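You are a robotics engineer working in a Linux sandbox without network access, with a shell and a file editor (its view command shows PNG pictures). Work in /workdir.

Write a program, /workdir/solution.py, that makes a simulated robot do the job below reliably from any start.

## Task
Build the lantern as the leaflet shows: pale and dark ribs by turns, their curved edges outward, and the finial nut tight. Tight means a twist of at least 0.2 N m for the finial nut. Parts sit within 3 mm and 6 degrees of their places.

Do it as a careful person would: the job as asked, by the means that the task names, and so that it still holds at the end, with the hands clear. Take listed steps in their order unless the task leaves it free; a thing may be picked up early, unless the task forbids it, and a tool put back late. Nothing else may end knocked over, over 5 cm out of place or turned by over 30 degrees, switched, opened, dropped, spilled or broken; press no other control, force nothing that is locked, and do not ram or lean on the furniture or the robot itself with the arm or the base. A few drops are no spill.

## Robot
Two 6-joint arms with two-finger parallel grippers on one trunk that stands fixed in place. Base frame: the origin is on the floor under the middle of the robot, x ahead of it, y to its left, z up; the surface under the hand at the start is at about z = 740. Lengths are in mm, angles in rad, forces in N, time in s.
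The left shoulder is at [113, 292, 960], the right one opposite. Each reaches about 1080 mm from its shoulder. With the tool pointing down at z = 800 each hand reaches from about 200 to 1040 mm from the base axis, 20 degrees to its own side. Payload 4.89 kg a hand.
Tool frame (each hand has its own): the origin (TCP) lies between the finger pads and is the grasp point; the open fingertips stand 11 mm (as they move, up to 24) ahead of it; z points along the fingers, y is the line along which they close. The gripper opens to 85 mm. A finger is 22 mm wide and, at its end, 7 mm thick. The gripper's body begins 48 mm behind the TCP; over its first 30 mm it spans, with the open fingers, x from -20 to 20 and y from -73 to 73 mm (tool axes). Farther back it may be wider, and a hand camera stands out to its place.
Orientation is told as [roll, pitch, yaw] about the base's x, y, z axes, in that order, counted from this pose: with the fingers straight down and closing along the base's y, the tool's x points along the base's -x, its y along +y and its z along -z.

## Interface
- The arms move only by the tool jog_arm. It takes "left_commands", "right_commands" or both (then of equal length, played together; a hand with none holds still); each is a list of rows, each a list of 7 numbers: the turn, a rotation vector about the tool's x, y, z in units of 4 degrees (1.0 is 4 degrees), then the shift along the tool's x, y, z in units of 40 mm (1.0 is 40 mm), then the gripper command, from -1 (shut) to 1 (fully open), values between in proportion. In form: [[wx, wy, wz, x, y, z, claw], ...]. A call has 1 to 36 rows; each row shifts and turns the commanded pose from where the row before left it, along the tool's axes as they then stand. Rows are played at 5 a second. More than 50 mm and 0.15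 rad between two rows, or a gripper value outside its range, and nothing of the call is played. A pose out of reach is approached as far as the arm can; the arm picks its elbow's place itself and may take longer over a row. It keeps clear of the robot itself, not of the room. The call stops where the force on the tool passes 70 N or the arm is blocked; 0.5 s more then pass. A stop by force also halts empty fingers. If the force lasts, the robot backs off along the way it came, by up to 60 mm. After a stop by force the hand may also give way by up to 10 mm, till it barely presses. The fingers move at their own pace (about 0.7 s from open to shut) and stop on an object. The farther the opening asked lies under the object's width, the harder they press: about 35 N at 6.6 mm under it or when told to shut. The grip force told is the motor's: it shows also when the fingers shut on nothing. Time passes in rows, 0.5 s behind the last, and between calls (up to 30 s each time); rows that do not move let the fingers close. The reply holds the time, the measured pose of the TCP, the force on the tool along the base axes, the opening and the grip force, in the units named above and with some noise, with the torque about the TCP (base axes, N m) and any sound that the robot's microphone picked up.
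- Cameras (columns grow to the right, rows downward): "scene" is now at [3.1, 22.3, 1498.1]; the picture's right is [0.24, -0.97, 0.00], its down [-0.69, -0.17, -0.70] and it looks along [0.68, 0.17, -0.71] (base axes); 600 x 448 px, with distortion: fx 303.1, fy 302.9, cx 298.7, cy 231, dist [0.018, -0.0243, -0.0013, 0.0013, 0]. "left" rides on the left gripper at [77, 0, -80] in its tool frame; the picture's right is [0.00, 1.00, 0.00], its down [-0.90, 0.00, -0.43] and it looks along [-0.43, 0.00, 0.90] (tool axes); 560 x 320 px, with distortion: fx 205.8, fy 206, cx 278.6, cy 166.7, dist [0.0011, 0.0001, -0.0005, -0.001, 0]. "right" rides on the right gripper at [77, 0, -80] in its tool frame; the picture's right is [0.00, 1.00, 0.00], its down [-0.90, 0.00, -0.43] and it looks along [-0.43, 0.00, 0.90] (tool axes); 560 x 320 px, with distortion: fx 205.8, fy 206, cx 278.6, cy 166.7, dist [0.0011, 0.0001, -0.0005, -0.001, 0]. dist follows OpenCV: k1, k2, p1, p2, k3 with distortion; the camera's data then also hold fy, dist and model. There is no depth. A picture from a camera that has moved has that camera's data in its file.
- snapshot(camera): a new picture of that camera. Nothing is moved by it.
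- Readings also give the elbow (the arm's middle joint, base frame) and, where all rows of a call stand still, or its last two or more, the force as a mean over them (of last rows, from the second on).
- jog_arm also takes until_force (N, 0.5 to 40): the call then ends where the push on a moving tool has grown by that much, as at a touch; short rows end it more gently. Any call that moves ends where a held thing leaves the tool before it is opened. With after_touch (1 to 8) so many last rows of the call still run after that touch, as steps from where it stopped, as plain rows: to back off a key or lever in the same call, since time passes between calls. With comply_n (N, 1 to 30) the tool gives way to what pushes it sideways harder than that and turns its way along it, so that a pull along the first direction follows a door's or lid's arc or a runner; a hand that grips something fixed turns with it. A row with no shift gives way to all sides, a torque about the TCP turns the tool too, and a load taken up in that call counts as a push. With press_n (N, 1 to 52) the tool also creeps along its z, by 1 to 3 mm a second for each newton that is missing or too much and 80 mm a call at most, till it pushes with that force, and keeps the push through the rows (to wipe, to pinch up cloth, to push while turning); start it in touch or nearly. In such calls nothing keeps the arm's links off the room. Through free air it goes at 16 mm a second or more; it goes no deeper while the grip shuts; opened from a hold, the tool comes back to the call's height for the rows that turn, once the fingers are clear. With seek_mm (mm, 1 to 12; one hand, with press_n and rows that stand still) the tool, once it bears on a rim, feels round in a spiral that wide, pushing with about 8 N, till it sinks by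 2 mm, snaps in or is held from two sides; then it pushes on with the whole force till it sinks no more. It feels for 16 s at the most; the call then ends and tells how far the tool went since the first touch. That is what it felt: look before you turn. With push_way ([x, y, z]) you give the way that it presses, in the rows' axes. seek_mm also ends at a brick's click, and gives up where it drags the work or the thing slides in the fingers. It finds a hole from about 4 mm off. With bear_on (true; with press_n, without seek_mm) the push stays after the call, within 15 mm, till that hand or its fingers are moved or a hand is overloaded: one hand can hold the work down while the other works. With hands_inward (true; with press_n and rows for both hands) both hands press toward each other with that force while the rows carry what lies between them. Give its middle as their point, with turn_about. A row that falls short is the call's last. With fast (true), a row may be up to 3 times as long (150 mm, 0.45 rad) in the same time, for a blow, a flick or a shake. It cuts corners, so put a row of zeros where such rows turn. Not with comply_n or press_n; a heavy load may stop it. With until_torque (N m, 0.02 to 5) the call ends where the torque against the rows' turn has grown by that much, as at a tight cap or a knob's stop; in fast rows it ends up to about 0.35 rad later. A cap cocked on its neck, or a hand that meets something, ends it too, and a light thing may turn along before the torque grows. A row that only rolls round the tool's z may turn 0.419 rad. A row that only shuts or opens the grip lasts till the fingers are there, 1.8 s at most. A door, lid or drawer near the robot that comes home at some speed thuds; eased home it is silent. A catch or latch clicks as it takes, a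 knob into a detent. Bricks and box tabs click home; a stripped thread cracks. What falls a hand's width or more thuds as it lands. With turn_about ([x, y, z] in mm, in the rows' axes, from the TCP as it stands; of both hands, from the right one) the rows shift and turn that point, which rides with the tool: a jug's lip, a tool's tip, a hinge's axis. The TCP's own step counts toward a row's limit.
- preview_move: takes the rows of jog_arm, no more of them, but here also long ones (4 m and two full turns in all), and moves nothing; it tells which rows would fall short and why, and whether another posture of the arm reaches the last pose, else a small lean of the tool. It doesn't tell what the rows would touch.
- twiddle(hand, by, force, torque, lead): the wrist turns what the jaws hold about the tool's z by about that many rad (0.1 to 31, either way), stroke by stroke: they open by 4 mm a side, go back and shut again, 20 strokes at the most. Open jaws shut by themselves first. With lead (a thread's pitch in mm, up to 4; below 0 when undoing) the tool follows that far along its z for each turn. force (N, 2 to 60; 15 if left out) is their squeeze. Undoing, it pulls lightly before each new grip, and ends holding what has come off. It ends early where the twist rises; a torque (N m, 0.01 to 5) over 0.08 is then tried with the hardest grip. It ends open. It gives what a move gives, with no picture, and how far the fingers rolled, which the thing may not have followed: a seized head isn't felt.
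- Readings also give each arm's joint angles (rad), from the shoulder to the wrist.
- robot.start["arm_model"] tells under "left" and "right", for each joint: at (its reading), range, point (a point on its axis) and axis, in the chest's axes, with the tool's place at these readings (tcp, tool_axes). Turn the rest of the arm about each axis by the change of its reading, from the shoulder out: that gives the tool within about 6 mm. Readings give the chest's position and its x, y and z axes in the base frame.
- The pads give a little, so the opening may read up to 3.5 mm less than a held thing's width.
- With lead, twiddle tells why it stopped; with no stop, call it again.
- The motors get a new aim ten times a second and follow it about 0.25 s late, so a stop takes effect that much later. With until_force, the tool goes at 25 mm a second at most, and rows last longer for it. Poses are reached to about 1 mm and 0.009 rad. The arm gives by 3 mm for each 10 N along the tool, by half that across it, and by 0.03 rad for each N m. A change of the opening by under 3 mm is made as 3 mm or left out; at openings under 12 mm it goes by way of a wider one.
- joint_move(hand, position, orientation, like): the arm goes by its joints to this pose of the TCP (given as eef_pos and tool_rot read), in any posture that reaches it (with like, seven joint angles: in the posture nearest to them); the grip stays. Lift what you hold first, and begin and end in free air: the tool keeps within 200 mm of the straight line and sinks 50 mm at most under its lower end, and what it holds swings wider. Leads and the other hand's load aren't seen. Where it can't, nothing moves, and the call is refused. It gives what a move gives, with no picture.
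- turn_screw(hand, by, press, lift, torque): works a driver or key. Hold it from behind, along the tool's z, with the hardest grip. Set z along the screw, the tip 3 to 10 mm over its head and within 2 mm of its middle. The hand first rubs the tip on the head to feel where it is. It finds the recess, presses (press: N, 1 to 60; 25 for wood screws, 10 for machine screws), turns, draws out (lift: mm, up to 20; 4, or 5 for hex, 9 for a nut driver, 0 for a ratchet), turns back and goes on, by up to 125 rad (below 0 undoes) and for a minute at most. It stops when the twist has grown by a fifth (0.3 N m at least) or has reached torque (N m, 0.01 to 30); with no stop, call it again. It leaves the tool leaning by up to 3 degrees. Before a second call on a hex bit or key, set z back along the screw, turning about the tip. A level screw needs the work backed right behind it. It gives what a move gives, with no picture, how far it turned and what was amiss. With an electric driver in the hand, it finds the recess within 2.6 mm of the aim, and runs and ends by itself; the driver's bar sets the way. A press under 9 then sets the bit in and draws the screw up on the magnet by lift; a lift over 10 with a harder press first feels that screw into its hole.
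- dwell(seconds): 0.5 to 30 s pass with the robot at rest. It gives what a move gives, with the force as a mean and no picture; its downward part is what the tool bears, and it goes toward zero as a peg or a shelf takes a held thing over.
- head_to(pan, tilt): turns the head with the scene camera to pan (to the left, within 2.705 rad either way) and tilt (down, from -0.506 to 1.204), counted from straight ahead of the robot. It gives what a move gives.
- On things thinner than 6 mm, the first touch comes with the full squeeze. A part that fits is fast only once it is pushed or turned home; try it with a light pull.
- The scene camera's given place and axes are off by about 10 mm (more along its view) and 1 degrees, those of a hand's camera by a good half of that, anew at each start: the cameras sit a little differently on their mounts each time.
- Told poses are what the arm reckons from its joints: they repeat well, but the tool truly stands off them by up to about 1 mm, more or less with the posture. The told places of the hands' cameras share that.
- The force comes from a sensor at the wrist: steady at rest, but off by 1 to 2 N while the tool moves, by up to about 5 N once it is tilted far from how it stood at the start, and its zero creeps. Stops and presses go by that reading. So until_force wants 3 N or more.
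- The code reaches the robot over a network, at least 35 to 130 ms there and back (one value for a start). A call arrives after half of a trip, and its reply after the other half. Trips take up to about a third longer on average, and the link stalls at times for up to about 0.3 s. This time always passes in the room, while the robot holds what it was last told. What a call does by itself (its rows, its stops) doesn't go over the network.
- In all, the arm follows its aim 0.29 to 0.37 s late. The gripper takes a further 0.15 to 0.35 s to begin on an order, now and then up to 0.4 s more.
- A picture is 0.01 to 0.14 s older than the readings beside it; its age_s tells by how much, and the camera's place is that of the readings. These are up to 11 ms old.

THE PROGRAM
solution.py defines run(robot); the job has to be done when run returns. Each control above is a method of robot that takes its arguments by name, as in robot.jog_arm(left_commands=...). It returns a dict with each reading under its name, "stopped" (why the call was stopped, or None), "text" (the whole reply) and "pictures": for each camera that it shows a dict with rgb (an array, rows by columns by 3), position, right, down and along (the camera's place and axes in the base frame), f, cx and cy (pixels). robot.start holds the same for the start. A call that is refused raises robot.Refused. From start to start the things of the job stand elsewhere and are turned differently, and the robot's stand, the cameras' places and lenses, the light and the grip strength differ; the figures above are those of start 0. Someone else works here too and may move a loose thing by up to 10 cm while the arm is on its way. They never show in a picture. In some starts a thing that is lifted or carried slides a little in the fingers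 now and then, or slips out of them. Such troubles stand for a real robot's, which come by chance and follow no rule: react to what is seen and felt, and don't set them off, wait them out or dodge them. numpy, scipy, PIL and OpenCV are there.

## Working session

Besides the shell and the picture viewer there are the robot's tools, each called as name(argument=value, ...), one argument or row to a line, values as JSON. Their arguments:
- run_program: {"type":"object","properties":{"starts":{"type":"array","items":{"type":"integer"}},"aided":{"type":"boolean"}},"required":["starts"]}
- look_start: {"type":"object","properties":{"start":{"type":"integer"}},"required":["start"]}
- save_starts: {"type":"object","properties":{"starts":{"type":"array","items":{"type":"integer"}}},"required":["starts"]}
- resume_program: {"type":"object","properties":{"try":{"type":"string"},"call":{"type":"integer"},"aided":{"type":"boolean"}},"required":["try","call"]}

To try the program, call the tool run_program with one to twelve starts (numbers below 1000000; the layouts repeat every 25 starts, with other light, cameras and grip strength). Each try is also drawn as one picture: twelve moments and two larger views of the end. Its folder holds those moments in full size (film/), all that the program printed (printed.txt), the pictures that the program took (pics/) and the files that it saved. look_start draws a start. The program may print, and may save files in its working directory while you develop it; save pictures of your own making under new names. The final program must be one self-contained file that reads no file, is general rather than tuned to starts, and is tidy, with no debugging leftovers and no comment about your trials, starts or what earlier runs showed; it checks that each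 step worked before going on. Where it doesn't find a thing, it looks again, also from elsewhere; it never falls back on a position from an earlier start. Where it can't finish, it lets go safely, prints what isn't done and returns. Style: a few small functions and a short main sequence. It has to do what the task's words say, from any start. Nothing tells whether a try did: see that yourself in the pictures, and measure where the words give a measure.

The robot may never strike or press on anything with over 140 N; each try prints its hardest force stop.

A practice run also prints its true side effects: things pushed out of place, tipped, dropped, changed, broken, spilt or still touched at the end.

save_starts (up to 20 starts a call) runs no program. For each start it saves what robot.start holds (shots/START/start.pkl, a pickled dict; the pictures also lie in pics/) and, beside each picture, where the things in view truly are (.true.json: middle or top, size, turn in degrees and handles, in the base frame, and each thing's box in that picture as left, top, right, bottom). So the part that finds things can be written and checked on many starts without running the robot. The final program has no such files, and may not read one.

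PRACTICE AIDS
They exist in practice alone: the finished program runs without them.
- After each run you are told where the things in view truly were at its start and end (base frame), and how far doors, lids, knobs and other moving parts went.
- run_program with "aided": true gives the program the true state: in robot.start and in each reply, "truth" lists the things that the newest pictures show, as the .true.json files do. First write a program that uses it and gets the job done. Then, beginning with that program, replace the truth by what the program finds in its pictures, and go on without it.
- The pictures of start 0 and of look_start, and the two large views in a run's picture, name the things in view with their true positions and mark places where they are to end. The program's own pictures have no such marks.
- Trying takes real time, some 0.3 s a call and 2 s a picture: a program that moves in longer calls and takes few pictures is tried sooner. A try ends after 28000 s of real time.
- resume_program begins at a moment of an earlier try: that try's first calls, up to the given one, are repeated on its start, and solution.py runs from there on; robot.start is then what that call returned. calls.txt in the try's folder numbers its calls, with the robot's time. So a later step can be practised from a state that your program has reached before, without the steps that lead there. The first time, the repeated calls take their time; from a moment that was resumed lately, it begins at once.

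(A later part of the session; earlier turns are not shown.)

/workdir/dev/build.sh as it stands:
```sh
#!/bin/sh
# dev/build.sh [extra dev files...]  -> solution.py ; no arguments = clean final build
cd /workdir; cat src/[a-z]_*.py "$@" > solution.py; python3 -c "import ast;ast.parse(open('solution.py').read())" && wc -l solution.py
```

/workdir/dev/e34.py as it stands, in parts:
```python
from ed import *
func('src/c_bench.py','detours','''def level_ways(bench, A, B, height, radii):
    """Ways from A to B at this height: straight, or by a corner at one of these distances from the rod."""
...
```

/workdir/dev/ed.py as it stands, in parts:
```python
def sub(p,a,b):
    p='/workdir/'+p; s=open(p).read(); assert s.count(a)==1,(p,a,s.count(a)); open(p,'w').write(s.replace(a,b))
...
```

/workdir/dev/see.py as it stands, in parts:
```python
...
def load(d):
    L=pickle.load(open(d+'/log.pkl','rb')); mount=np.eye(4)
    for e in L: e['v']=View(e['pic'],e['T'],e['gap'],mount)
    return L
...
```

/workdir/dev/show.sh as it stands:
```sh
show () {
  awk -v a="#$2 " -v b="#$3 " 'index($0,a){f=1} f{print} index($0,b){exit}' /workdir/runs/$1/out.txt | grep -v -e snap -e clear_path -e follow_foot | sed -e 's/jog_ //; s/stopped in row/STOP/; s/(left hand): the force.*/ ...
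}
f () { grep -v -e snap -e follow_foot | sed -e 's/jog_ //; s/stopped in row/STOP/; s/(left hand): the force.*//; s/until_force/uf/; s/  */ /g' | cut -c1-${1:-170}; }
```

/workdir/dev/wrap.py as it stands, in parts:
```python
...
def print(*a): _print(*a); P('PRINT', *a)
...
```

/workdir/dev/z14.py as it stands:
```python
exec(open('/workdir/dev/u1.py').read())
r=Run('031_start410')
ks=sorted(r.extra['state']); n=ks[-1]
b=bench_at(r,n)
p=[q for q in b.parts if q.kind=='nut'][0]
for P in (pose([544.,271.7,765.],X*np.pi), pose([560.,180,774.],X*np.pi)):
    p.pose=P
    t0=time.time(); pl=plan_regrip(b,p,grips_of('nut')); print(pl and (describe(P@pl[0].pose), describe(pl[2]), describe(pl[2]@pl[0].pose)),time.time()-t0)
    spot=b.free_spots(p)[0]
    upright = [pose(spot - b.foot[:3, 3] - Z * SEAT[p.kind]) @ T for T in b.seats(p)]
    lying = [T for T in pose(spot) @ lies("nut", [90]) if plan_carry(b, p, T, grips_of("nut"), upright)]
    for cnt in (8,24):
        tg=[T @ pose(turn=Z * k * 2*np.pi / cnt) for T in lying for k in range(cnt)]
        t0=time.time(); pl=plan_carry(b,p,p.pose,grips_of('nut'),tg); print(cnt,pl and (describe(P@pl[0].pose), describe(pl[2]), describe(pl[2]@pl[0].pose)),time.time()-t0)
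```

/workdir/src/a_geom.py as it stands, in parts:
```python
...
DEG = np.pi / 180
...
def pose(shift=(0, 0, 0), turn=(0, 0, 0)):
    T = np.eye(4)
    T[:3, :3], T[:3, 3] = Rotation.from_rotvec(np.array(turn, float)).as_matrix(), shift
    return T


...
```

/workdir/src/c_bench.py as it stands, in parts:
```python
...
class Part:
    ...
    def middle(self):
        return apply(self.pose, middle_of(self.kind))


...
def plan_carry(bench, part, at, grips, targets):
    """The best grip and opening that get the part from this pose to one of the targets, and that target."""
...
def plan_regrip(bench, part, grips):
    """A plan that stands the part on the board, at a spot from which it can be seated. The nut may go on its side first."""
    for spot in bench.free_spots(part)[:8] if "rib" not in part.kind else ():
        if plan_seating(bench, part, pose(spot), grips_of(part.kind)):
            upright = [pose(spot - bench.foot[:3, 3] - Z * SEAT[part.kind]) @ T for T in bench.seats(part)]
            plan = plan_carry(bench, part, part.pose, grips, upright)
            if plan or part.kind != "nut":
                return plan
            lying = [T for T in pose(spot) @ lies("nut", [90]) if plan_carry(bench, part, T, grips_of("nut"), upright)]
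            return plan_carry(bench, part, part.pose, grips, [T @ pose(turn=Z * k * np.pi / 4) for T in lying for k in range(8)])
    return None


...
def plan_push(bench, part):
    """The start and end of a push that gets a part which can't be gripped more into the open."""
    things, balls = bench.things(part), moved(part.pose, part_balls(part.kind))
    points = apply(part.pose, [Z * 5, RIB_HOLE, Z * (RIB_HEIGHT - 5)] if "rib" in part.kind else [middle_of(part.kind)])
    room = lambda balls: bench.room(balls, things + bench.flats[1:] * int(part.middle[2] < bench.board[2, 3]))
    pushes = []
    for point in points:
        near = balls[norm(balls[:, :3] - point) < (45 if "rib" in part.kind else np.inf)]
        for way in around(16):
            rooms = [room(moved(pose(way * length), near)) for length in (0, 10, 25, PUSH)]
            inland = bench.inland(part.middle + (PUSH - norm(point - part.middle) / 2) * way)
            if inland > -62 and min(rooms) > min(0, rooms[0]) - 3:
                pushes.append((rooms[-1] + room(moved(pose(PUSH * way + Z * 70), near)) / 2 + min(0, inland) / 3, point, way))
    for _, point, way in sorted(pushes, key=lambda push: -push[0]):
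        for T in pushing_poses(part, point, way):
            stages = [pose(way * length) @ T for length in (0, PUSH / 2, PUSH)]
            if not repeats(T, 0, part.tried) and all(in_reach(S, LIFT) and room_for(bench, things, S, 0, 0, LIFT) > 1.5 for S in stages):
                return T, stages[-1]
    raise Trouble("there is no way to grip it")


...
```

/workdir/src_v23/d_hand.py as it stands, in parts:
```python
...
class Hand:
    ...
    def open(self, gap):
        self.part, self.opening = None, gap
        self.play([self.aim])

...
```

```bash
cd /workdir; cat > dev/e.py <<'E'
from ed import *
sub('src/c_bench.py','''            return plan_carry(bench, part, part.pose, grips, [T @ pose(turn=Z * k * np.pi / 4) for T in lying for k in range(8)])
''','''            rolled = [T @ pose(turn=Z * roll * DEG) for T in lying for roll in range(0, 360, 15)]
            return plan_carry(bench, part, part.pose, grips, rolled)
''')
sub('src/c_bench.py','''    room = lambda balls: bench.room(balls, things + bench.flats[1:] * int(part.middle[2] < bench.board[2, 3]))
''','''    off_board = bool(balls[:, 2].min() < bench.board[2, 3])
    room = lambda balls: bench.room(balls, things + bench.flats[1:] * off_board)
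''')
E
cd dev; python3 e.py && python3 z14.py; cd ..; dev/build.sh dev/wrap.py; cp -r src src_v24
```

```text
('[537.75 282.53 766.77] tilt 130.0 x 120', '[632.67 149.07 762.13] tilt 90.0 x 90', '[634.44 149.07 774.63] tilt 140.0 x 180') 2.583479881286621
8 None 0.24855828285217285
24 ('[537.75 282.53 766.77] tilt 130.0 x 120', '[632.67 149.07 762.13] tilt 90.0 x 90', '[634.44 149.07 774.63] tilt 140.0 x -180') 0.4224998950958252
('[572.08 176.76 775.77] tilt 130.0 x 165', '[608.67 149.07 762.13] tilt 90.0 x 90', '[606.9  149.07 774.63] tilt 140.0 x 180') 2.7360846996307373
8 None 0.6890640258789062
24 ('[572.08 176.76 775.77] tilt 130.0 x 165', '[608.67 149.07 762.13] tilt 90.0 x 90', '[606.9  149.07 774.63] tilt 140.0 x 180') 0.6154677867889404
1766 solution.py
```

```bash
cd /workdir; dev/build.sh dev/wrap.py; grep -c "INJECT" solution.py; diff -rq src src_v24
```

```text
1766 solution.py
0
```

run_program(
  starts=[415,416,417,418,419,420,421,422,423,424,425,426],
)

```text
start 415: the program ran to its end; ended at 804 s after 300 calls; force stops 0; side effects: none; picture: runs/032_start415/film.png
truly, at the start (base frame, mm): battery puck middle [825.0, 457.0, 758.0], turned -80.0 degrees; lamp ring middle [638.0, 157.0, 756.0], turned -57.0 degrees; tube shade middle [992.0, 227.0, 789.0], turned 72.0 degrees; pale rib middle [879.0, 505.0, 813.0], turned 45.0 degrees; dark rib middle [549.0, 104.0, 813.0], turned -135.0 degrees; pale rib middle [584.0, 68.0, 813.0], turned -135.0 degrees; dark rib middle [915.0, 469.0, 813.0], turned 45.0 degrees; pale rib middle [985.0, 398.0, 813.0], turned 45.0 degrees; dark rib middle [514.0, 139.0, 813.0], turned -135.0 degrees; pale rib middle [620.0, 33.0, 813.0], turned -135.0 degrees; dark rib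 middle [950.0, 434.0, 813.0], turned 45.0 degrees; slotted crown middle [747.0, 71.0, 760.0], turned 148.0 degrees; lantern roof middle [861.0, 238.0, 761.0], turned 101.0 degrees; finial nut middle [550.0, 221.0, 762.0], turned -144.0 degrees; address label middle [525.0, -108.0, 815.0], turned -135.0 degrees; label feeder middle [559.0, -142.0, 777.0], turned -135.0 degrees
truly, at the end (base frame, mm): tube shade middle [727.0, 290.0, 825.0], turned 54.0 degrees; pale rib middle [728.0, 343.0, 823.0], turned 90.0 degrees; dark rib middle [690.0, 251.0, 823.0], turned -135.0 degrees; pale rib middle [728.0, 236.0, 823.0], turned -90.0 degrees; dark rib middle [766.0, 251.0, 823.0], turned -45.0 degrees; pale rib middle [781.0, 289.0, 823.0], turned 0.0 degrees; dark rib middle [690.0, 327.0, 823.0], turned 135.0 degrees; pale rib middle [674.0, 289.0, 823.0], turned -180.0 degrees; dark rib middle [766.0, 327.0, 823.0], turned 45.0 degrees; slotted crown middle [728.0, 289.0, 886.0], turned -180.0 degrees; lantern roof middle [728.0, 289.0, 907.0], turned 55.0 degrees; finial nut middle [728.0, 289.0, 930.0], turned -168.0 degrees; lantern foot middle [728.0, 289.0, 840.0], turned -135.0 degrees; lantern kit board middle [753.0, 265.0, 753.0], turned -135.0 degrees; address label middle [525.0, -108.0, 815.0], turned -135.0 degrees; label feeder middle [559.0, -142.0, 777.0], turned -135.0 degrees
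The lantern is built and its nut is tight.
t 803.8 calls 300

start 416: the program ran to its end; ended at 1052 s after 380 calls; force stops 0; side effects: none; picture: runs/032_start416/film.png
truly, at the start (base frame, mm): battery puck middle [689.0, 420.0, 755.0], turned -53.0 degrees; lamp ring middle [667.0, 179.0, 756.0], turned -163.0 degrees; tube shade middle [996.0, 253.0, 789.0], turned 95.0 degrees; pale rib middle [879.0, 505.0, 813.0], turned 45.0 degrees; dark rib middle [549.0, 104.0, 813.0], turned -135.0 degrees; pale rib middle [584.0, 68.0, 813.0], turned -135.0 degrees; dark rib middle [915.0, 469.0, 813.0], turned 45.0 degrees; pale rib middle [985.0, 398.0, 813.0], turned 45.0 degrees; dark rib middle [514.0, 139.0, 813.0], turned -135.0 degrees; pale rib middle [620.0, 33.0, 813.0], turned -135.0 degrees; dark rib middle [950.0, 434.0, 813.0], turned 45.0 degrees; slotted crown middle [778.0, 99.0, 760.0], turned -103.0 degrees; lantern roof middle [875.0, 235.0, 761.0], turned -28.0 degrees; finial nut middle [573.0, 156.0, 762.0], turned -120.0 degrees; address label middle [525.0, -108.0, 815.0], turned -135.0 degrees; label feeder middle [559.0, -142.0, 777.0], turned -135.0 degrees
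truly, at the end (base frame, mm): tube shade middle [728.0, 290.0, 825.0], turned 81.0 degrees; pale rib middle [729.0, 344.0, 823.0], turned 90.0 degrees; dark rib middle [691.0, 253.0, 823.0], turned -135.0 degrees; pale rib middle [729.0, 237.0, 823.0], turned -90.0 degrees; dark rib middle [691.0, 328.0, 823.0], turned 135.0 degrees; dark rib middle [767.0, 252.0, 823.0], turned -45.0 degrees; pale rib middle [676.0, 290.0, 823.0], turned 180.0 degrees; slotted crown middle [729.0, 290.0, 886.0], turned -90.0 degrees; lantern roof middle [729.0, 290.0, 907.0], turned -74.0 degrees; finial nut middle [729.0, 290.0, 930.0], turned -145.0 degrees; lantern foot middle [729.0, 290.0, 840.0], turned -135.0 degrees; lantern kit board middle [753.0, 265.0, 753.0], turned -135.0 degrees; address label middle [525.0, -108.0, 815.0], turned -135.0 degrees; label feeder middle [559.0, -142.0, 777.0], turned -135.0 degrees
The dark rib: it slipped out of the fingers.
The dark rib: there is no clear way for the hand.
The dark rib: it slipped out of the fingers.
The lantern is built and its nut is tight.
t 1051.8 calls 380

start 417: the program ran to its end; ended at 812 s after 302 calls; force stops 0; side effects: none; picture: runs/032_start417/film.png
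truly, at the start (base frame, mm): battery puck middle [793.0, 477.0, 758.0], turned 95.0 degrees; lamp ring middle [716.0, 430.0, 755.0], turned 129.0 degrees; tube shade middle [904.0, 322.0, 799.0], turned -123.0 degrees; pale rib middle [879.0, 505.0, 813.0], turned 45.0 degrees; dark rib middle [549.0, 104.0, 813.0], turned -135.0 degrees; pale rib middle [584.0, 68.0, 813.0], turned -135.0 degrees; dark rib middle [915.0, 469.0, 813.0], turned 45.0 degrees; pale rib middle [985.0, 398.0, 813.0], turned 45.0 degrees; dark rib middle [514.0, 139.0, 813.0], turned -135.0 degrees; pale rib middle [620.0, 33.0, 813.0], turned -135.0 degrees; dark rib middle [950.0, 434.0, 813.0], turned 45.0 degrees; slotted crown middle [709.0, 133.0, 760.0], turned -135.0 degrees; lantern roof middle [923.0, 206.0, 757.0], turned 124.0 degrees; finial nut middle [592.0, 231.0, 762.0], turned 100.0 degrees; address label middle [525.0, -108.0, 815.0], turned -135.0 degrees; label feeder middle [559.0, -142.0, 777.0], turned -135.0 degrees
truly, at the end (base frame, mm): tube shade middle [727.0, 290.0, 825.0], turned -124.0 degrees; pale rib middle [727.0, 344.0, 823.0], turned 90.0 degrees; dark rib middle [690.0, 253.0, 823.0], turned -135.0 degrees; pale rib middle [728.0, 237.0, 823.0], turned -90.0 degrees; dark rib middle [765.0, 253.0, 823.0], turned -45.0 degrees; pale rib middle [781.0, 291.0, 823.0], turned 0.0 degrees; dark rib middle [689.0, 328.0, 823.0], turned 135.0 degrees; pale rib middle [674.0, 291.0, 823.0], turned -180.0 degrees; slotted crown middle [727.0, 291.0, 886.0], turned -135.0 degrees; lantern roof middle [727.0, 291.0, 907.0], turned 168.0 degrees; finial nut middle [728.0, 291.0, 930.0], turned 78.0 degrees; lantern foot middle [727.0, 291.0, 840.0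], turned -135.0 degrees; lantern kit board middle [753.0, 265.0, 753.0], turned -135.0 degrees; address label middle [525.0, -108.0, 815.0], turned -135.0 degrees; label feeder middle [559.0, -142.0, 777.0], turned -135.0 degrees
The lantern is built and its nut is tight.
t 811.6 calls 302

start 418: the program ran to its end; ended at 866 s after 333 calls; force stops 0; side effects: none; picture: runs/032_start418/film.png
truly, at the start (base frame, mm): battery puck middle [812.0, 367.0, 758.0], turned 144.0 degrees; lamp ring middle [520.0, -2.0, 752.0], turned -175.0 degrees; tube shade middle [1090.0, 372.0, 795.0], turned -1.0 degrees; pale rib middle [879.0, 505.0, 813.0], turned 45.0 degrees; dark rib middle [549.0, 104.0, 813.0], turned -135.0 degrees; pale rib middle [584.0, 68.0, 813.0], turned -135.0 degrees; dark rib middle [915.0, 469.0, 813.0], turned 45.0 degrees; pale rib middle [985.0, 398.0, 813.0], turned 45.0 degrees; dark rib middle [514.0, 139.0, 813.0], turned -135.0 degrees; pale rib middle [620.0, 33.0, 813.0], turned -135.0 degrees; dark rib middle [950.0, 434.0, 813.0], turned 45.0 degrees; slotted crown middle [762.0, 59.0, 758.0], turned 111.0 degrees; lantern roof middle [882.0, 156.0, 756.0], turned -94.0 degrees; finial nut middle [595.0, 235.0, 762.0], turned 132.0 degrees; address label middle [525.0, -108.0, 815.0], turned -135.0 degrees; label feeder middle [559.0, -142.0, 777.0], turned -135.0 degrees
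truly, at the end (base frame, mm): tube shade middle [730.0, 290.0, 825.0], turned 1.0 degrees; pale rib middle [728.0, 343.0, 823.0], turned 91.0 degrees; dark rib middle [691.0, 251.0, 823.0], turned -134.0 degrees; pale rib middle [730.0, 236.0, 823.0], turned -89.0 degrees; dark rib middle [767.0, 252.0, 823.0], turned -44.0 degrees; pale rib middle [782.0, 290.0, 823.0], turned 1.0 degrees; dark rib middle [690.0, 326.0, 823.0], turned 136.0 degrees; pale rib middle [675.0, 288.0, 823.0], turned -179.0 degrees; dark rib middle [766.0, 327.0, 823.0], turned 46.0 degrees; slotted crown middle [729.0, 289.0, 886.0], turned 136.0 degrees; lantern roof middle [728.0, 289.0, 907.0], turned -54.0 degrees; finial nut middle [729.0, 289.0, 930.0], turned 107.0 degrees; lantern foot middle [729.0, 289.0, 840.0], turned -134.0 degrees; lantern kit board middle [753.0, 265.0, 753.0], turned -135.0 degrees; address label middle [525.0, -108.0, 815.0], turned -135.0 degrees; label feeder middle [559.0, -142.0, 777.0], turned -135.0 degrees
The puck: it isn't where it was seen.
The lantern is built and its nut is tight.
t 866.3 calls 333

start 419: the program ran to its end; ended at 904 s after 322 calls; force stops 0; side effects: none; picture: runs/032_start419/film.png
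truly, at the start (base frame, mm): battery puck middle [881.0, 356.0, 758.0], turned 145.0 degrees; lamp ring middle [628.0, 233.0, 756.0], turned 106.0 degrees; tube shade middle [891.0, 171.0, 794.0], turned -148.0 degrees; pale rib middle [879.0, 505.0, 813.0], turned 45.0 degrees; dark rib middle [549.0, 104.0, 813.0], turned -135.0 degrees; pale rib middle [584.0, 68.0, 813.0], turned -135.0 degrees; dark rib middle [915.0, 469.0, 813.0], turned 45.0 degrees; pale rib middle [985.0, 398.0, 813.0], turned 45.0 degrees; dark rib middle [514.0, 139.0, 813.0], turned -135.0 degrees; pale rib middle [620.0, 33.0, 813.0], turned -135.0 degrees; dark rib middle [950.0, 434.0, 813.0], turned 45.0 degrees; slotted crown middle [741.0, 69.0, 760.0], turned -49.0 degrees; lantern roof middle [988.0, 326.0, 761.0], turned -147.0 degrees; finial nut middle [534.0, 226.0, 762.0], turned -19.0 degrees; address label middle [525.0, -108.0, 815.0], turned -135.0 degrees; label feeder middle [559.0, -142.0, 777.0], turned -135.0 degrees
truly, at the end (base frame, mm): tube shade middle [727.0, 290.0, 825.0], turned -131.0 degrees; pale rib middle [726.0, 343.0, 823.0], turned 92.0 degrees; dark rib middle [691.0, 250.0, 823.0], turned -133.0 degrees; pale rib middle [729.0, 236.0, 823.0], turned -88.0 degrees; dark rib middle [767.0, 253.0, 823.0], turned -43.0 degrees; pale rib middle [781.0, 291.0, 823.0], turned 2.0 degrees; dark rib middle [689.0, 326.0, 823.0], turned 137.0 degrees; pale rib middle [674.0, 287.0, 823.0], turned -178.0 degrees; slotted crown middle [728.0, 289.0, 886.0], turned -43.0 degrees; lantern roof middle [727.0, 289.0, 907.0], turned -117.0 degrees; finial nut middle [728.0, 289.0, 930.0], turned -55.0 degrees; lantern foot middle [728.0, 289.0, 840.0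], turned -133.0 degrees; lantern kit board middle [753.0, 265.0, 753.0], turned -135.0 degrees; address label middle [525.0, -108.0, 815.0], turned -135.0 degrees; label feeder middle [559.0, -142.0, 777.0], turned -135.0 degrees
The lantern is built and its nut is tight.
t 903.7 calls 322

start 420: the program ran to its end; ended at 851 s after 302 calls; force stops 0; side effects: none; picture: runs/032_start420/film.png
truly, at the start (base frame, mm): battery puck middle [827.0, 525.0, 758.0], turned -98.0 degrees; lamp ring middle [531.0, 253.0, 753.0], turned 5.0 degrees; tube shade middle [922.0, 332.0, 799.0], turned -52.0 degrees; pale rib middle [879.0, 505.0, 813.0], turned 45.0 degrees; dark rib middle [549.0, 104.0, 813.0], turned -135.0 degrees; pale rib middle [584.0, 68.0, 813.0], turned -135.0 degrees; dark rib middle [915.0, 469.0, 813.0], turned 45.0 degrees; pale rib middle [985.0, 398.0, 813.0], turned 45.0 degrees; dark rib middle [514.0, 139.0, 813.0], turned -135.0 degrees; pale rib middle [620.0, 33.0, 813.0], turned -135.0 degrees; dark rib middle [950.0, 434.0, 813.0], turned 45.0 degrees; slotted crown middle [706.0, -9.0, 758.0], turned 49.0 degrees; lantern roof middle [975.0, 273.0, 758.0], turned 137.0 degrees; finial nut middle [583.0, 165.0, 762.0], turned -135.0 degrees; address label middle [525.0, -108.0, 815.0], turned -135.0 degrees; label feeder middle [559.0, -142.0, 777.0], turned -135.0 degrees
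truly, at the end (base frame, mm): tube shade middle [727.0, 290.0, 825.0], turned -35.0 degrees; pale rib middle [730.0, 344.0, 823.0], turned 89.0 degrees; dark rib middle [690.0, 253.0, 823.0], turned -136.0 degrees; pale rib middle [727.0, 237.0, 823.0], turned -91.0 degrees; dark rib middle [766.0, 252.0, 823.0], turned -46.0 degrees; dark rib middle [692.0, 329.0, 823.0], turned 133.0 degrees; pale rib middle [675.0, 291.0, 823.0], turned 179.0 degrees; slotted crown middle [729.0, 290.0, 886.0], turned 89.0 degrees; lantern roof middle [729.0, 290.0, 907.0], turned -179.0 degrees; finial nut middle [728.0, 290.0, 930.0], turned -156.0 degrees; lantern foot middle [728.0, 290.0, 840.0], turned -136.0 degrees; lantern kit board middle [753.0, 265.0, 753.0], turned -135.0 degrees; address label middle [525.0, -108.0, 815.0], turned -135.0 degrees; label feeder middle [559.0, -142.0, 777.0], turned -135.0 degrees
The lantern is built and its nut is tight.
t 850.6 calls 302

start 421: the program ran to its end; ended at 873 s after 305 calls; force stops 0; side effects: none; picture: runs/032_start421/film.png
truly, at the start (base frame, mm): battery puck middle [892.0, 595.0, 758.0], turned -63.0 degrees; lamp ring middle [443.0, 157.0, 755.0], turned 107.0 degrees; tube shade middle [1017.0, 247.0, 789.0], turned -56.0 degrees; pale rib middle [879.0, 505.0, 813.0], turned 45.0 degrees; dark rib middle [549.0, 104.0, 813.0], turned -135.0 degrees; pale rib middle [584.0, 68.0, 813.0], turned -135.0 degrees; dark rib middle [915.0, 469.0, 813.0], turned 45.0 degrees; pale rib middle [985.0, 398.0, 813.0], turned 45.0 degrees; dark rib middle [514.0, 139.0, 813.0], turned -135.0 degrees; pale rib middle [620.0, 33.0, 813.0], turned -135.0 degrees; dark rib middle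 [950.0, 434.0, 813.0], turned 45.0 degrees; slotted crown middle [709.0, 133.0, 760.0], turned -135.0 degrees; lantern roof middle [819.0, 222.0, 761.0], turned 143.0 degrees; finial nut middle [613.0, 265.0, 762.0], turned 24.0 degrees; address label middle [525.0, -108.0, 815.0], turned -135.0 degrees; label feeder middle [559.0, -142.0, 777.0], turned -135.0 degrees
truly, at the end (base frame, mm): tube shade middle [726.0, 290.0, 825.0], turned -59.0 degrees; pale rib middle [728.0, 343.0, 823.0], turned 90.0 degrees; dark rib middle [690.0, 252.0, 823.0], turned -135.0 degrees; pale rib middle [727.0, 236.0, 823.0], turned -90.0 degrees; dark rib middle [765.0, 252.0, 823.0], turned -45.0 degrees; pale rib middle [781.0, 289.0, 823.0], turned 0.0 degrees; dark rib middle [690.0, 328.0, 823.0], turned 135.0 degrees; pale rib middle [674.0, 290.0, 823.0], turned 180.0 degrees; slotted crown middle [728.0, 290.0, 886.0], turned -135.0 degrees; lantern roof middle [727.0, 290.0, 907.0], turned 9.0 degrees; finial nut middle [728.0, 290.0, 930.0], turned 46.0 degrees; lantern foot middle [728.0, 290.0, 840.0], turned -135.0 degrees; lantern kit board middle [753.0, 265.0, 753.0], turned -135.0 degrees; address label middle [525.0, -108.0, 815.0], turned -135.0 degrees; label feeder middle [559.0, -142.0, 777.0], turned -135.0 degrees
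The lantern is built and its nut is tight.
t 872.6 calls 305

start 422: the program ran to its end; ended at 865 s after 306 calls; force stops 0; side effects: none; picture: runs/032_start422/film.png
truly, at the start (base frame, mm): battery puck middle [887.0, 426.0, 758.0], turned -49.0 degrees; lamp ring middle [635.0, 297.0, 756.0], turned 81.0 degrees; tube shade middle [846.0, 257.0, 799.0], turned 172.0 degrees; pale rib middle [879.0, 575.0, 813.0], turned 45.0 degrees; dark rib middle [549.0, 174.0, 813.0], turned -135.0 degrees; pale rib middle [584.0, 139.0, 813.0], turned -135.0 degrees; dark rib middle [915.0, 540.0, 813.0], turned 45.0 degrees; pale rib middle [985.0, 469.0, 813.0], turned 45.0 degrees; dark rib middle [514.0, 210.0, 813.0], turned -135.0 degrees; pale rib middle [620.0, 104.0, 813.0], turned -135.0 degrees; dark rib middle [950.0, 505.0, 813.0], turned 45.0 degrees; slotted crown middle [691.0, 182.0, 760.0], turned 48.0 degrees; lantern roof middle [1038.0, 399.0, 757.0], turned 29.0 degrees; finial nut middle [552.0, 244.0, 762.0], turned -113.0 degrees; address label middle [525.0, -37.0, 815.0], turned -135.0 degrees; label feeder middle [559.0, -71.0, 777.0], turned -135.0 degrees
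truly, at the end (base frame, mm): tube shade middle [728.0, 361.0, 825.0], turned 175.0 degrees; pale rib middle [730.0, 415.0, 823.0], turned 89.0 degrees; dark rib middle [690.0, 324.0, 823.0], turned -136.0 degrees; pale rib middle [727.0, 308.0, 823.0], turned -91.0 degrees; dark rib middle [766.0, 323.0, 823.0], turned -47.0 degrees; dark rib middle [692.0, 400.0, 823.0], turned 134.0 degrees; pale rib middle [675.0, 362.0, 823.0], turned 179.0 degrees; dark rib middle [767.0, 398.0, 823.0], turned 44.0 degrees; slotted crown middle [729.0, 361.0, 886.0], turned 44.0 degrees; lantern roof middle [729.0, 362.0, 907.0], turned 38.0 degrees; finial nut middle [729.0, 361.0, 930.0], turned -177.0 degrees; lantern foot middle [729.0, 361.0, 840.0], turned -136.0 degrees; lantern kit board middle [753.0, 336.0, 753.0], turned -135.0 degrees
The lantern is built and its nut is tight.
t 865.1 calls 306

start 423: the program ran to its end; ended at 847 s after 308 calls; force stops 0; side effects: none; picture: runs/032_start423/film.png
truly, at the start (base frame, mm): battery puck middle [827.0, 436.0, 758.0], turned -64.0 degrees; lamp ring middle [487.0, 252.0, 756.0], turned 56.0 degrees; tube shade middle [880.0, 293.0, 799.0], turned -12.0 degrees; pale rib middle [879.0, 575.0, 813.0], turned 45.0 degrees; dark rib middle [549.0, 174.0, 813.0], turned -135.0 degrees; pale rib middle [584.0, 139.0, 813.0], turned -135.0 degrees; dark rib middle [915.0, 540.0, 813.0], turned 45.0 degrees; pale rib middle [985.0, 469.0, 813.0], turned 45.0 degrees; dark rib middle [514.0, 210.0, 813.0], turned -135.0 degrees; pale rib middle [620.0, 104.0, 813.0], turned -135.0 degrees; dark rib middle [950.0, 505.0, 813.0], turned 45.0 degrees; slotted crown middle [783.0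, 150.0, 758.0], turned 174.0 degrees; lantern roof middle [1034.0, 423.0, 761.0], turned -54.0 degrees; finial nut middle [614.0, 284.0, 762.0], turned -75.0 degrees; address label middle [525.0, -37.0, 815.0], turned -135.0 degrees; label feeder middle [559.0, -71.0, 777.0], turned -135.0 degrees
truly, at the end (base frame, mm): tube shade middle [727.0, 360.0, 825.0], turned -16.0 degrees; pale rib middle [727.0, 413.0, 823.0], turned 91.0 degrees; dark rib middle [691.0, 321.0, 823.0], turned -134.0 degrees; pale rib middle [729.0, 306.0, 823.0], turned -89.0 degrees; dark rib middle [767.0, 323.0, 823.0], turned -44.0 degrees; dark rib middle [689.0, 397.0, 823.0], turned 136.0 degrees; pale rib middle [675.0, 359.0, 823.0], turned -179.0 degrees; slotted crown middle [728.0, 360.0, 886.0], turned -133.0 degrees; lantern roof middle [728.0, 360.0, 907.0], turned -40.0 degrees; finial nut middle [728.0, 360.0, 930.0], turned -74.0 degrees; lantern foot middle [728.0, 360.0, 840.0], turned -134.0 degrees; lantern kit board middle [753.0, 336.0, 753.0], turned -135.0 degrees
The lantern is built and its nut is tight.
t 847.3 calls 308

start 424: the program ran to its end; ended at 821 s after 315 calls; force stops 0; side effects: none; picture: runs/032_start424/film.png
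truly, at the start (base frame, mm): battery puck middle [851.0, 371.0, 758.0], turned 86.0 degrees; lamp ring middle [565.0, 262.0, 756.0], turned -121.0 degrees; tube shade middle [948.0, 335.0, 799.0], turned 124.0 degrees; pale rib middle [879.0, 505.0, 813.0], turned 45.0 degrees; dark rib middle [549.0, 104.0, 813.0], turned -135.0 degrees; pale rib middle [584.0, 68.0, 813.0], turned -135.0 degrees; dark rib middle [915.0, 469.0, 813.0], turned 45.0 degrees; pale rib middle [985.0, 398.0, 813.0], turned 45.0 degrees; dark rib middle [514.0, 139.0, 813.0], turned -135.0 degrees; pale rib middle [620.0, 33.0, 813.0], turned -135.0 degrees; dark rib middle [950.0, 434.0, 813.0], turned 45.0 degrees; slotted crown middle [768.0, 78.0, 760.0], turned -52.0 degrees; lantern roof middle [1063.0, 390.0, 761.0], turned 22.0 degrees; finial nut middle [575.0, 172.0, 762.0], turned -151.0 degrees; address label middle [525.0, -108.0, 815.0], turned -135.0 degrees; label feeder middle [559.0, -142.0, 777.0], turned -135.0 degrees
truly, at the end (base frame, mm): tube shade middle [727.0, 289.0, 825.0], turned 134.0 degrees; pale rib middle [728.0, 343.0, 823.0], turned 90.0 degrees; dark rib middle [690.0, 252.0, 823.0], turned -135.0 degrees; pale rib middle [728.0, 236.0, 823.0], turned -90.0 degrees; dark rib middle [765.0, 252.0, 823.0], turned -45.0 degrees; dark rib middle [690.0, 328.0, 823.0], turned 135.0 degrees; pale rib middle [674.0, 290.0, 823.0], turned 180.0 degrees; dark rib middle [766.0, 327.0, 823.0], turned 45.0 degrees; slotted crown middle [728.0, 290.0, 886.0], turned 0.0 degrees; lantern roof middle [728.0, 290.0, 907.0], turned 24.0 degrees; finial nut middle [728.0, 290.0, 930.0], turned -160.0 degrees; lantern foot middle [728.0, 290.0, 840.0],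 turned -135.0 degrees; lantern kit board middle [753.0, 265.0, 753.0], turned -135.0 degrees; address label middle [525.0, -108.0, 815.0], turned -135.0 degrees; label feeder middle [559.0, -142.0, 777.0], turned -135.0 degrees
The lantern is built and its nut is tight.
t 821.4 calls 315

start 425: the program ran to its end; ended at 805 s after 303 calls; force stops 0; side effects: none; picture: runs/032_start425/film.png
truly, at the start (base frame, mm): battery puck middle [802.0, 482.0, 758.0], turned 50.0 degrees; lamp ring middle [581.0, 283.0, 756.0], turned -13.0 degrees; tube shade middle [960.0, 216.0, 789.0], turned 27.0 degrees; pale rib middle [879.0, 505.0, 813.0], turned 45.0 degrees; dark rib middle [549.0, 104.0, 813.0], turned -135.0 degrees; pale rib middle [584.0, 68.0, 813.0], turned -135.0 degrees; dark rib middle [915.0, 469.0, 813.0], turned 45.0 degrees; pale rib middle [985.0, 398.0, 813.0], turned 45.0 degrees; dark rib middle [514.0, 139.0, 813.0], turned -135.0 degrees; pale rib middle [620.0, 33.0, 813.0], turned -135.0 degrees; dark rib middle [950.0, 434.0, 813.0], turned 45.0 degrees; slotted crown middle [709.0, 133.0, 760.0], turned -135.0 degrees; lantern roof middle [874.0, 166.0, 758.0], turned 84.0 degrees; finial nut middle [616.0, 227.0, 762.0], turned -40.0 degrees; address label middle [525.0, -108.0, 815.0], turned -135.0 degrees; label feeder middle [559.0, -142.0, 777.0], turned -135.0 degrees
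truly, at the end (base frame, mm): tube shade middle [728.0, 289.0, 825.0], turned 59.0 degrees; pale rib middle [728.0, 344.0, 823.0], turned 90.0 degrees; dark rib middle [690.0, 252.0, 823.0], turned -135.0 degrees; pale rib middle [728.0, 237.0, 823.0], turned -90.0 degrees; dark rib middle [766.0, 252.0, 823.0], turned -45.0 degrees; pale rib middle [782.0, 290.0, 823.0], turned 0.0 degrees; dark rib middle [690.0, 328.0, 823.0], turned 135.0 degrees; pale rib middle [675.0, 290.0, 823.0], turned -180.0 degrees; slotted crown middle [728.0, 290.0, 886.0], turned -135.0 degrees; lantern roof middle [728.0, 290.0, 907.0], turned 109.0 degrees; finial nut middle [728.0, 290.0, 930.0], turned -149.0 degrees; lantern foot middle [728.0, 290.0, 840.0], turned -135.0 degrees; lantern kit board middle [753.0, 265.0, 753.0], turned -135.0 degrees; address label middle [525.0, -108.0, 815.0], turned -135.0 degrees; label feeder middle [559.0, -142.0, 777.0], turned -135.0 degrees
The lantern is built and its nut is tight.
t 804.9 calls 303

start 426: the program ran to its end; ended at 836 s after 318 calls; force stops 0; side effects: none; picture: runs/032_start426/film.png
truly, at the start (base frame, mm): battery puck middle [850.0, 434.0, 758.0], turned 33.0 degrees; lamp ring middle [631.0, 222.0, 756.0], turned 99.0 degrees; tube shade middle [957.0, 310.0, 799.0], turned 108.0 degrees; pale rib middle [879.0, 505.0, 813.0], turned 45.0 degrees; dark rib middle [549.0, 104.0, 813.0], turned -135.0 degrees; pale rib middle [584.0, 68.0, 813.0], turned -135.0 degrees; dark rib middle [915.0, 469.0, 813.0], turned 45.0 degrees; pale rib middle [985.0, 398.0, 813.0], turned 45.0 degrees; dark rib middle [514.0, 139.0, 813.0], turned -135.0 degrees; pale rib middle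 [620.0, 33.0, 813.0], turned -135.0 degrees; dark rib middle [950.0, 434.0, 813.0], turned 45.0 degrees; slotted crown middle [760.0, 76.0, 760.0], turned 116.0 degrees; lantern roof middle [889.0, 221.0, 761.0], turned -95.0 degrees; finial nut middle [483.0, 212.0, 754.0], turned -33.0 degrees; address label middle [525.0, -108.0, 815.0], turned -135.0 degrees; label feeder middle [559.0, -142.0, 777.0], turned -135.0 degrees
truly, at the end (base frame, mm): tube shade middle [727.0, 290.0, 825.0], turned 92.0 degrees; pale rib middle [728.0, 343.0, 823.0], turned 90.0 degrees; dark rib middle [690.0, 252.0, 823.0], turned -135.0 degrees; pale rib middle [728.0, 236.0, 823.0], turned -90.0 degrees; dark rib middle [766.0, 252.0, 823.0], turned -45.0 degrees; dark rib middle [690.0, 328.0, 823.0], turned 135.0 degrees; pale rib middle [675.0, 290.0, 823.0], turned -180.0 degrees; slotted crown middle [728.0, 290.0, 886.0], turned 135.0 degrees; lantern roof middle [728.0, 290.0, 907.0], turned -96.0 degrees; finial nut middle [728.0, 290.0, 930.0], turned -2.0 degrees; lantern foot middle [728.0, 290.0, 840.0], turned -135.0 degrees; lantern kit board middle [753.0, 265.0, 753.0], turned -135.0 degrees; address label middle [525.0, -108.0, 815.0], turned -135.0 degrees; label feeder middle [559.0, -142.0, 777.0], turned -135.0 degrees
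The lantern is built and its nut is tight.
t 835.9 calls 318
```

```bash
cd /workdir; cat > dev/z15.py <<'E'
import pickle,glob,sys,re
for d in sorted(glob.glob('/workdir/runs/%s_start*'%sys.argv[1])):
    start,calls,extra=pickle.load(open(d+'/log.pkl','rb'))
    tw=[(k['by'],q['stopped']) for n,k,q in calls if n=='twiddle' and not isinstance(q,str)]
    print(d[-3:],len(tw),tw[-1])
E
python3 dev/z15.py 032; grep -n PRINT runs/032_start416/out.txt; ls runs/032_start416; tail -12 runs/032_start416/calls.txt | cut -c1-220
```

```text
415 3 (31, 'the twist at the wrist rose to the torque asked for')
416 3 (31, 'the twist at the wrist rose to the torque asked for')
417 3 (31, 'it turns too hard, or the strokes slip, at about 0.29 N m')
418 3 (31, 'the twist at the wrist rose to the torque asked for')
419 3 (31, 'the twist at the wrist rose to the torque asked for')
420 3 (31, None)
421 3 (31, 'the twist at the wrist rose to the torque asked for')
422 3 (31, 'the twist at the wrist rose to the torque asked for')
423 3 (31, 'it turns too hard, or the strokes slip, at about 0.25 N m')
424 3 (31, 'the twist at the wrist rose to the torque asked for')
425 3 (31, 'it turns too hard, or the strokes slip, at about 0.27 N m')
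426 3 (31, 'the twist at the wrist rose to the torque asked for')
349:PRINT The dark rib: it slipped out of the fingers.
396:PRINT The dark rib: there is no clear way for the hand.
410:PRINT The dark rib: it slipped out of the fingers.
696:PRINT The lantern is built and its nut is tight.
calls.txt
film
film.png
log.pkl
out.txt
pics
printed.txt
solution.py
369 862.2 s jog_arm
370 863.6 s jog_arm
371 928.3 s twiddle
372 990.9 s twiddle
373 1041.3 s twiddle
374 1042.3 s jog_arm
375 1045.4 s jog_arm
376 1047.1 s jog_arm
377 1047.3 s snapshot
378 1050.2 s jog_arm
379 1050.3 s snapshot
380 1051.8 s jog_arm
```

View /workdir/runs/032_start416/film.png

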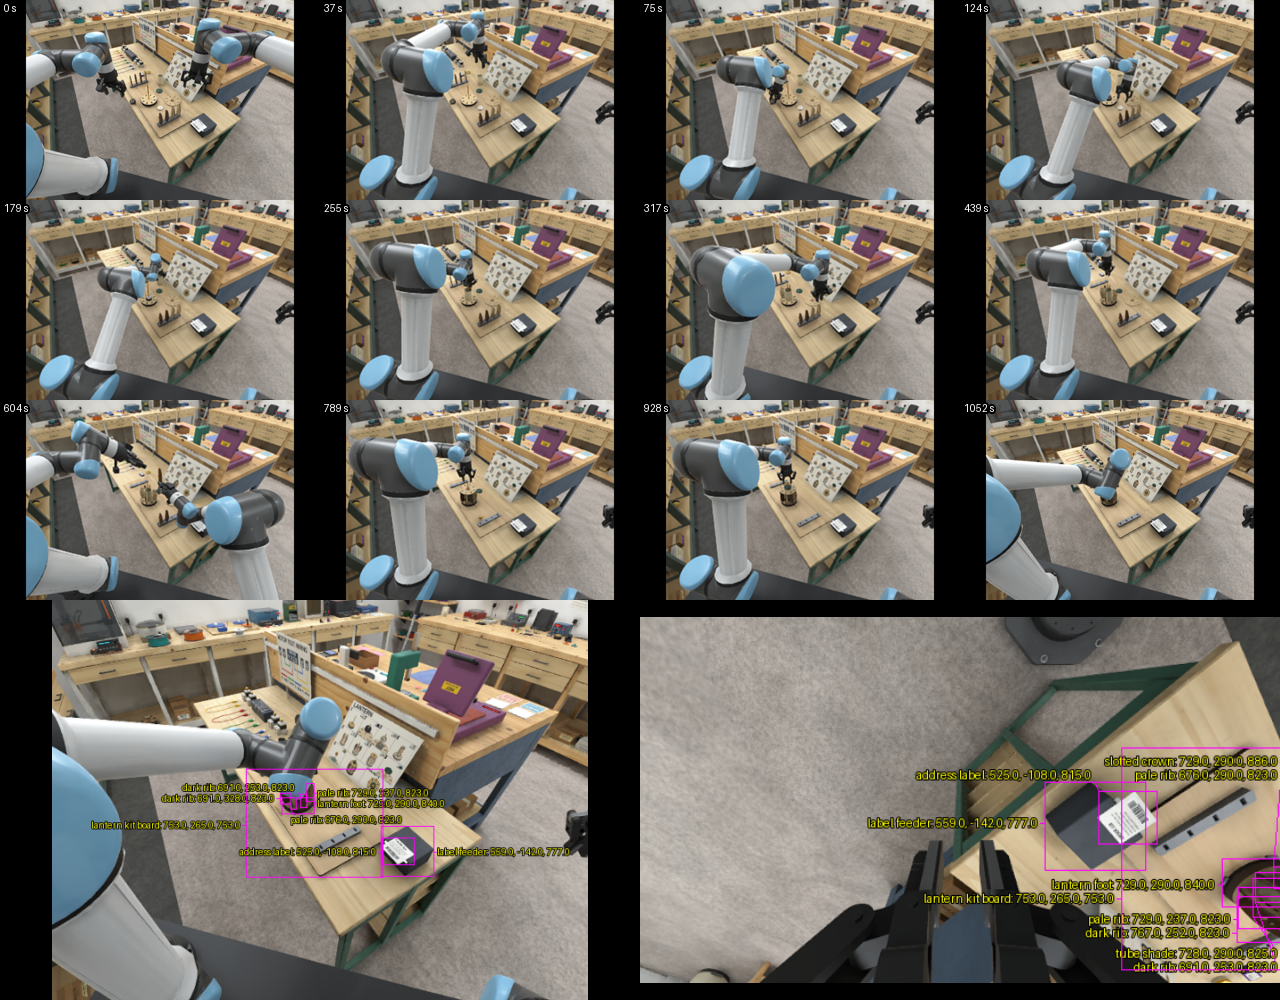

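```bash
cd /workdir; cat > dev/z16.py <<'E'
import pickle,glob,sys,re
for d in sorted(glob.glob('/workdir/runs/%s_start*'%sys.argv[1])):
    start,calls,extra=pickle.load(open(d+'/log.pkl','rb'))
    last=max(i for i,(n,k,q) in enumerate(calls) if n=='twiddle')
    print(d[-3:], 'twiddle moment', calls[last][2]['left_moment'], (calls[last][2]['stopped'] or '')[:70])
    for n,k,q in calls[last+1:last+5]:
        if 'until_torque' in k: print('     check: moment',q['left_moment'],'grip',q['left_finger_force'],'|',q['stopped'])
E
python3 dev/z16.py 032; . dev/show.sh; sed -n 335,450p runs/032_start416/out.txt | f 150
```

```text
415 twiddle moment [-0.01, -0.07, 0.02] the twist at the wrist rose to the torque asked for
416 twiddle moment [0.11, 0.06, -0.01] the twist at the wrist rose to the torque asked for
417 twiddle moment [-0.05, -0.01, -0.01] it turns too hard, or the strokes slip, at about 0.29 N m
     check: moment [-0.06, 0.04, -0.06] grip 25.8 | stopped in row 4 (left hand): the torque grew by the amount asked; the commanded pose is now the measured one
418 twiddle moment [-0.03, 0.02, 0.0] the twist at the wrist rose to the torque asked for
419 twiddle moment [0.06, 0.06, 0.0] the twist at the wrist rose to the torque asked for
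420 twiddle moment [0.14, -0.05, 0.0] 
     check: moment [0.21, -0.04, -0.11] grip 20.8 | stopped in row 8 (left hand): the torque grew by the amount asked; the commanded pose is now the measured one
421 twiddle moment [-0.03, 0.04, -0.01] the twist at the wrist rose to the torque asked for
422 twiddle moment [-0.01, -0.06, 0.03] the twist at the wrist rose to the torque asked for
423 twiddle moment [0.06, 0.15, 0.0] it turns too hard, or the strokes slip, at about 0.25 N m
     check: moment [0.03, 0.13, -0.06] grip 21.8 | stopped in row 4 (left hand): the torque grew by the amount asked; the commanded pose is now the measured one
424 twiddle moment [-0.09, -0.01, 0.02] the twist at the wrist rose to the torque asked for
425 twiddle moment [-0.19, 0.07, -0.02] it turns too hard, or the strokes slip, at about 0.27 N m
     check: moment [-0.07, 0.0, -0.08] grip 22.0 | stopped in row 5 (left hand): the torque grew by the amount asked; the commanded pose is now the measured one
426 twiddle moment [-0.16, 0.1, -0.01] the twist at the wrist rose to the torque asked for
 plan_seating (0.0s) lean 0 width 6 open 26 at [912. 466.2 872.7] tilt 180.0 x -135
take dark rib
 clear_path (0.0s) [912. 466. 933.]
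 #181 t=425 l 22 [911.3 465.8 933.3] F [ 0.6 -0.8 0. ] gap 20.0 
 #182 t=427 l 1 [911.2 465.7 933.6] F [ 0.8 -1. 0.1] gap 26.0 
 shift_of (0.0s) dark rib 0.7 edges 0.60 
 #184 t=430 l 8 {'uf': 8} [911.7 465.6 873. ] F [ 0.6 -0.6 0.4] gap 26.0 
 #185 t=432 l 1 [911.7 465.6 873.1] F [ 0.6 -0.4 0.3] gap 5.9 
 #186 t=434 l 4 {'uf': 20} [911.3 465.4 917.9] F [ 0.6 -0.6 -0.5] gap 5.9 
put
gauge
 clear_path (0.7s) [912. 466. 949.] [807. 245. 949.] [768. 259. 949.] [768. 259. 924.]
 #187 t=438 l 22 [843.7 322.1 949.5] F [ 0.8 -0.1 -0.1] gap 0.0 STOP 12 (left hand): the held thing left the tool; the commanded pose is now the meas
PRINT The dark rib: it slipped out of the fingers.
recover dark rib
 #188 t=439 l 1 [843.4 321.5 949.6] F [ 0.7 -0.6 -0.3] gap 14.1 
 #189 t=442 l 5 {'uf': 15} [ 842.7 321.4 1009.3] F [ 0.6 -0.6 -0.5] gap 14.1 
find dark rib
 clear_path (0.0s) [785. 219. 944.]
 #190 t=446 l 16 [784.6 218.5 944.4] F [-2.2 -1.1 0.8] gap 14.1 
 clear_path (0.0s) [860. 263. 980.]
 #192 t=449 l 10 [860.3 262.6 979.2] F [-0.5 -0.9 0.3] gap 14.1 
 recognise (0.1s) dark rib 0.10 [844.1 322.3 752.8] tilt 0.2 x -13 
 seek_out (1.0s) dark rib 0.68 [880.9 359. 752.7] tilt 75.1 x -60 
 clear_path (0.0s) [817. 325. 934.]
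 #194 t=455 l 18 [816.7 324.9 934.7] F [-0.1 -0.6 0. ] gap 14.1 
 clear_path (0.0s) [832. 341. 934.]
 #196 t=460 l 21 [831.9 340.7 934.8] F [ 1.4 -1.1 -0.4] gap 14.1 
 recognise (0.1s) dark rib 0.67 [880.7 358.7 753.2] tilt 75.2 x -61 
 clear_path (0.0s) [798. 444. 899.]
 #198 t=464 l 10 [797.9 442.9 899.7] F [ 2.4 -1. -2.3] gap 14.1 
 clear_path (0.1s) [838. 320. 935.]
 #200 t=472 l 36 [834.8 325.6 933.5] F [ 0.6 -0.5 -0.3] gap 14.1 
 #201 t=473 l 3 [836.9 319. 934.5] F [ 0.5 -0.6 0. ] gap 14.1 
 recognise (0.2s) dark rib 0.71 [880.9 358.7 752.7] tilt 75.3 x -60 
 look_closer (0.6s) dark rib [880.9 358.7 752.7] tilt 75.3 x -60 
 plan_seating (0.5s) None
 plan_regrip (0.0s) None
 plan_handover (0.2s) lean 100 width 35 open 55 at [834.1 326.8 791.5] tilt 155.2 x -150
take dark rib
 clear_path (0.0s) [857. 338. 846.]
 #203 t=479 l 19 [856.3 337.5 845.8] F [ 2.2 -1.1 -0.7] gap 14.1 
 #204 t=480 l 1 [856.2 337.4 845.8] F [ 2.5 -1.1 -0.6] gap 55.7 
 shift_of (0.0s) dark rib 0.2 edges 0.73 
 #206 t=484 l 8 {'uf': 8} [833.6 326. 791.5] F [ 2.2 -0.8 -0.4] gap 55.7 
 #207 t=486 l 1 [833.6 326.2 791.4] F [ 2.2 -0.6 -0.6] gap 35.2 
 #208 t=488 l 4 {'uf': 20} [833.8 326.2 836. ] F [ 2.1 -0.9 -1.3] gap 35.2 
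hand_over
 #209 t=494 r 28 [ 563.5 84.4 1008.6] F [-2.6 2.3 -4.9] gap 20.5 
 #210 t=496 r 3 [ 563.6 84.2 1008.7] F [-2.6 2.7 -5. ] gap 20.5 
 #211 t=497 r 1 {'uf': 15} [ 565.8 84.8 1010.6] F [-3.3 1.8 -4.1] gap 20.5 
PRINT The dark rib: there is no clear way for the hand.
recover dark rib
park
 #212 t=501 r 1 [ 565.7 84.8 1010.5] F [-3.4 1.8 -4.3] gap 20.5 
 #213 t=504 r 5 {'uf': 15} [ 523.6 42. 1010.6] F [-3. 2.5 -5.3] gap 20.5 
 #214 t=512 r 36 [ 411.7 -347.6 1085.5] F [-0.3 0.7 -0.5] gap 20.5 
 #215 t=514 r 6 [ 401. -400.2 1097.6] F [ 0.2 1.3 -0.3] gap 20.5 
 #216 t=515 r 3 [ 401. -400.1 1097.6] F [ 0.2 1.3 -0.1] gap 20.5 
 #217 t=516 r 1 {'uf': 15} [ 400. -400.3 1099.7] F [ 0.6 1. -0.2] gap 20.5 
set_down
 #218 t=524 l 13 {'uf': 20} [832. 326. 999.2] F [ 1.6 -1.3 -1.8] gap 34.8 left hand out of reach, approached as far as the arm can: row 12 (row 12: jo
 #219 t=526 l 8 [ 816.8 412.3 1029.6] F [ 0.3 -1.9 -0.3] gap 34.8 
 #220 t=534 l 36 {'uf': 5} [817.4 412.4 888.8] F [ 0.1 -1.2 0. ] gap 34.8 
 #221 t=541 l 35 {'uf': 5} [817.9 412.2 780.2] F [0.9 0.2 2.8] gap 0.0 STOP 31 
PRINT The dark rib: it slipped out of the fingers.
recover dark rib
 #222 t=542 l 1 [817.4 411.2 780.5] F [ 0.6 -2.6 3.9] gap 14.1 
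 #223 t=545 l 4 {'uf': 15} [816.9 412.3 839.7] F [ 0.4 -0.8 -0.4] gap 14.1 
find dark rib
 clear_path (0.0s) [813. 416. 924.]
 #224 t=547 l 4 [811.3 415.6 922.8] F [-0.3 -0.8 -0.2] gap 14.1 
 clear_path (0.0s) [831. 427. 924.]
 #226 t=552 l 20 [829.9 426. 923.5] F [ 1.1 -1. -0.3] gap 14.1 
 recognise (0.1s) dark rib 0.76 [883.4 422.8 753.6] tilt 90.0 x -88 
 clear_path (0.0s) [821. 540. 883.]
 #228 t=555 l 10 [820. 539.6 882.4] F [ 2.2 -1.5 -2. ] gap 14.1 
 clear_path (0.0s) [719. 480. 883.]
 #230 t=559 l 15 [717.2 480. 882.6] F [-0.1 -0.9 -1.2] gap 14.1 
 recognise (0.2s) dark rib 0.80 [883.5 422.8 753.5] tilt 90.0 x -88 
 look_closer (0.5s) dark rib [883.5 422.8 753.5] tilt 90.0 x -88 
 plan_seating (0.3s) None
 plan_regrip (0.0s) None
 plan_handover (0.1s) lean 90 width 35 open 55 at [818.7 417.4 775.2] tilt 180.0 x -178
take dark rib
 clear_path (0.0s) [819. 417. 835.]
 #232 t=563 l 12 [817.7 416.8 834.6] F [ 0.2 -0.7 0.3] gap 14.1 
 #233 t=565 l 1 [817.6 416.8 834.6] F [ 0.2 -0.7 0.5] gap 55.2 
 shift_of (0.0s) dark rib 0.1 edges 0.81 
 #235 t=568 l 8 {'uf': 8} [817.5 417. 774.4] F [ 0.7 -1.3 0.5] gap 55.2 
 #236 t=570 l 1 [818.5 417.1 774.6] F [ 0.5 -1.2 0.5] gap 34.8 
 #237 t=573 l 4 {'uf': 20} [817.9 416.8 819.2] F [ 0.2 -1.3 -0.6] gap 34.8 
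hand_over
 #238 t=579 r 26 [ 568.2 82.7 1009. ] F [-3.6 2.9 -4.5] gap 20.5 
 #239 t=580 r 3 [ 568.3 82.6 1009. ] F [-3.4 2.7 -4.4] gap 20.5 
 #240 t=581 r 1 {'uf': 15} [ 565.9 84.2 1009.6] F [-3.4 2.4 -4. ] gap 20.5 
 clear_path (0.1s) [852. 385. 830.] [ 852. 385. 1056.] [ 627. 208. 1056.] [ 627. 208. 1031.]
 #241 t=586 l 21 [ 626. 207. 1030.] F [ 0.3 -1.1 0.4] gap 34.8 
 #242 t=587 r 3 [ 607. 125.5 1008.5] F [-2.5 2.9 -4.6] gap 20.5 
 #243 t=590 r 8 {'uf': 8} [ 649.6 168.3 1008.1] F [-3.2 2.6 -4.4] gap 20.5 
```

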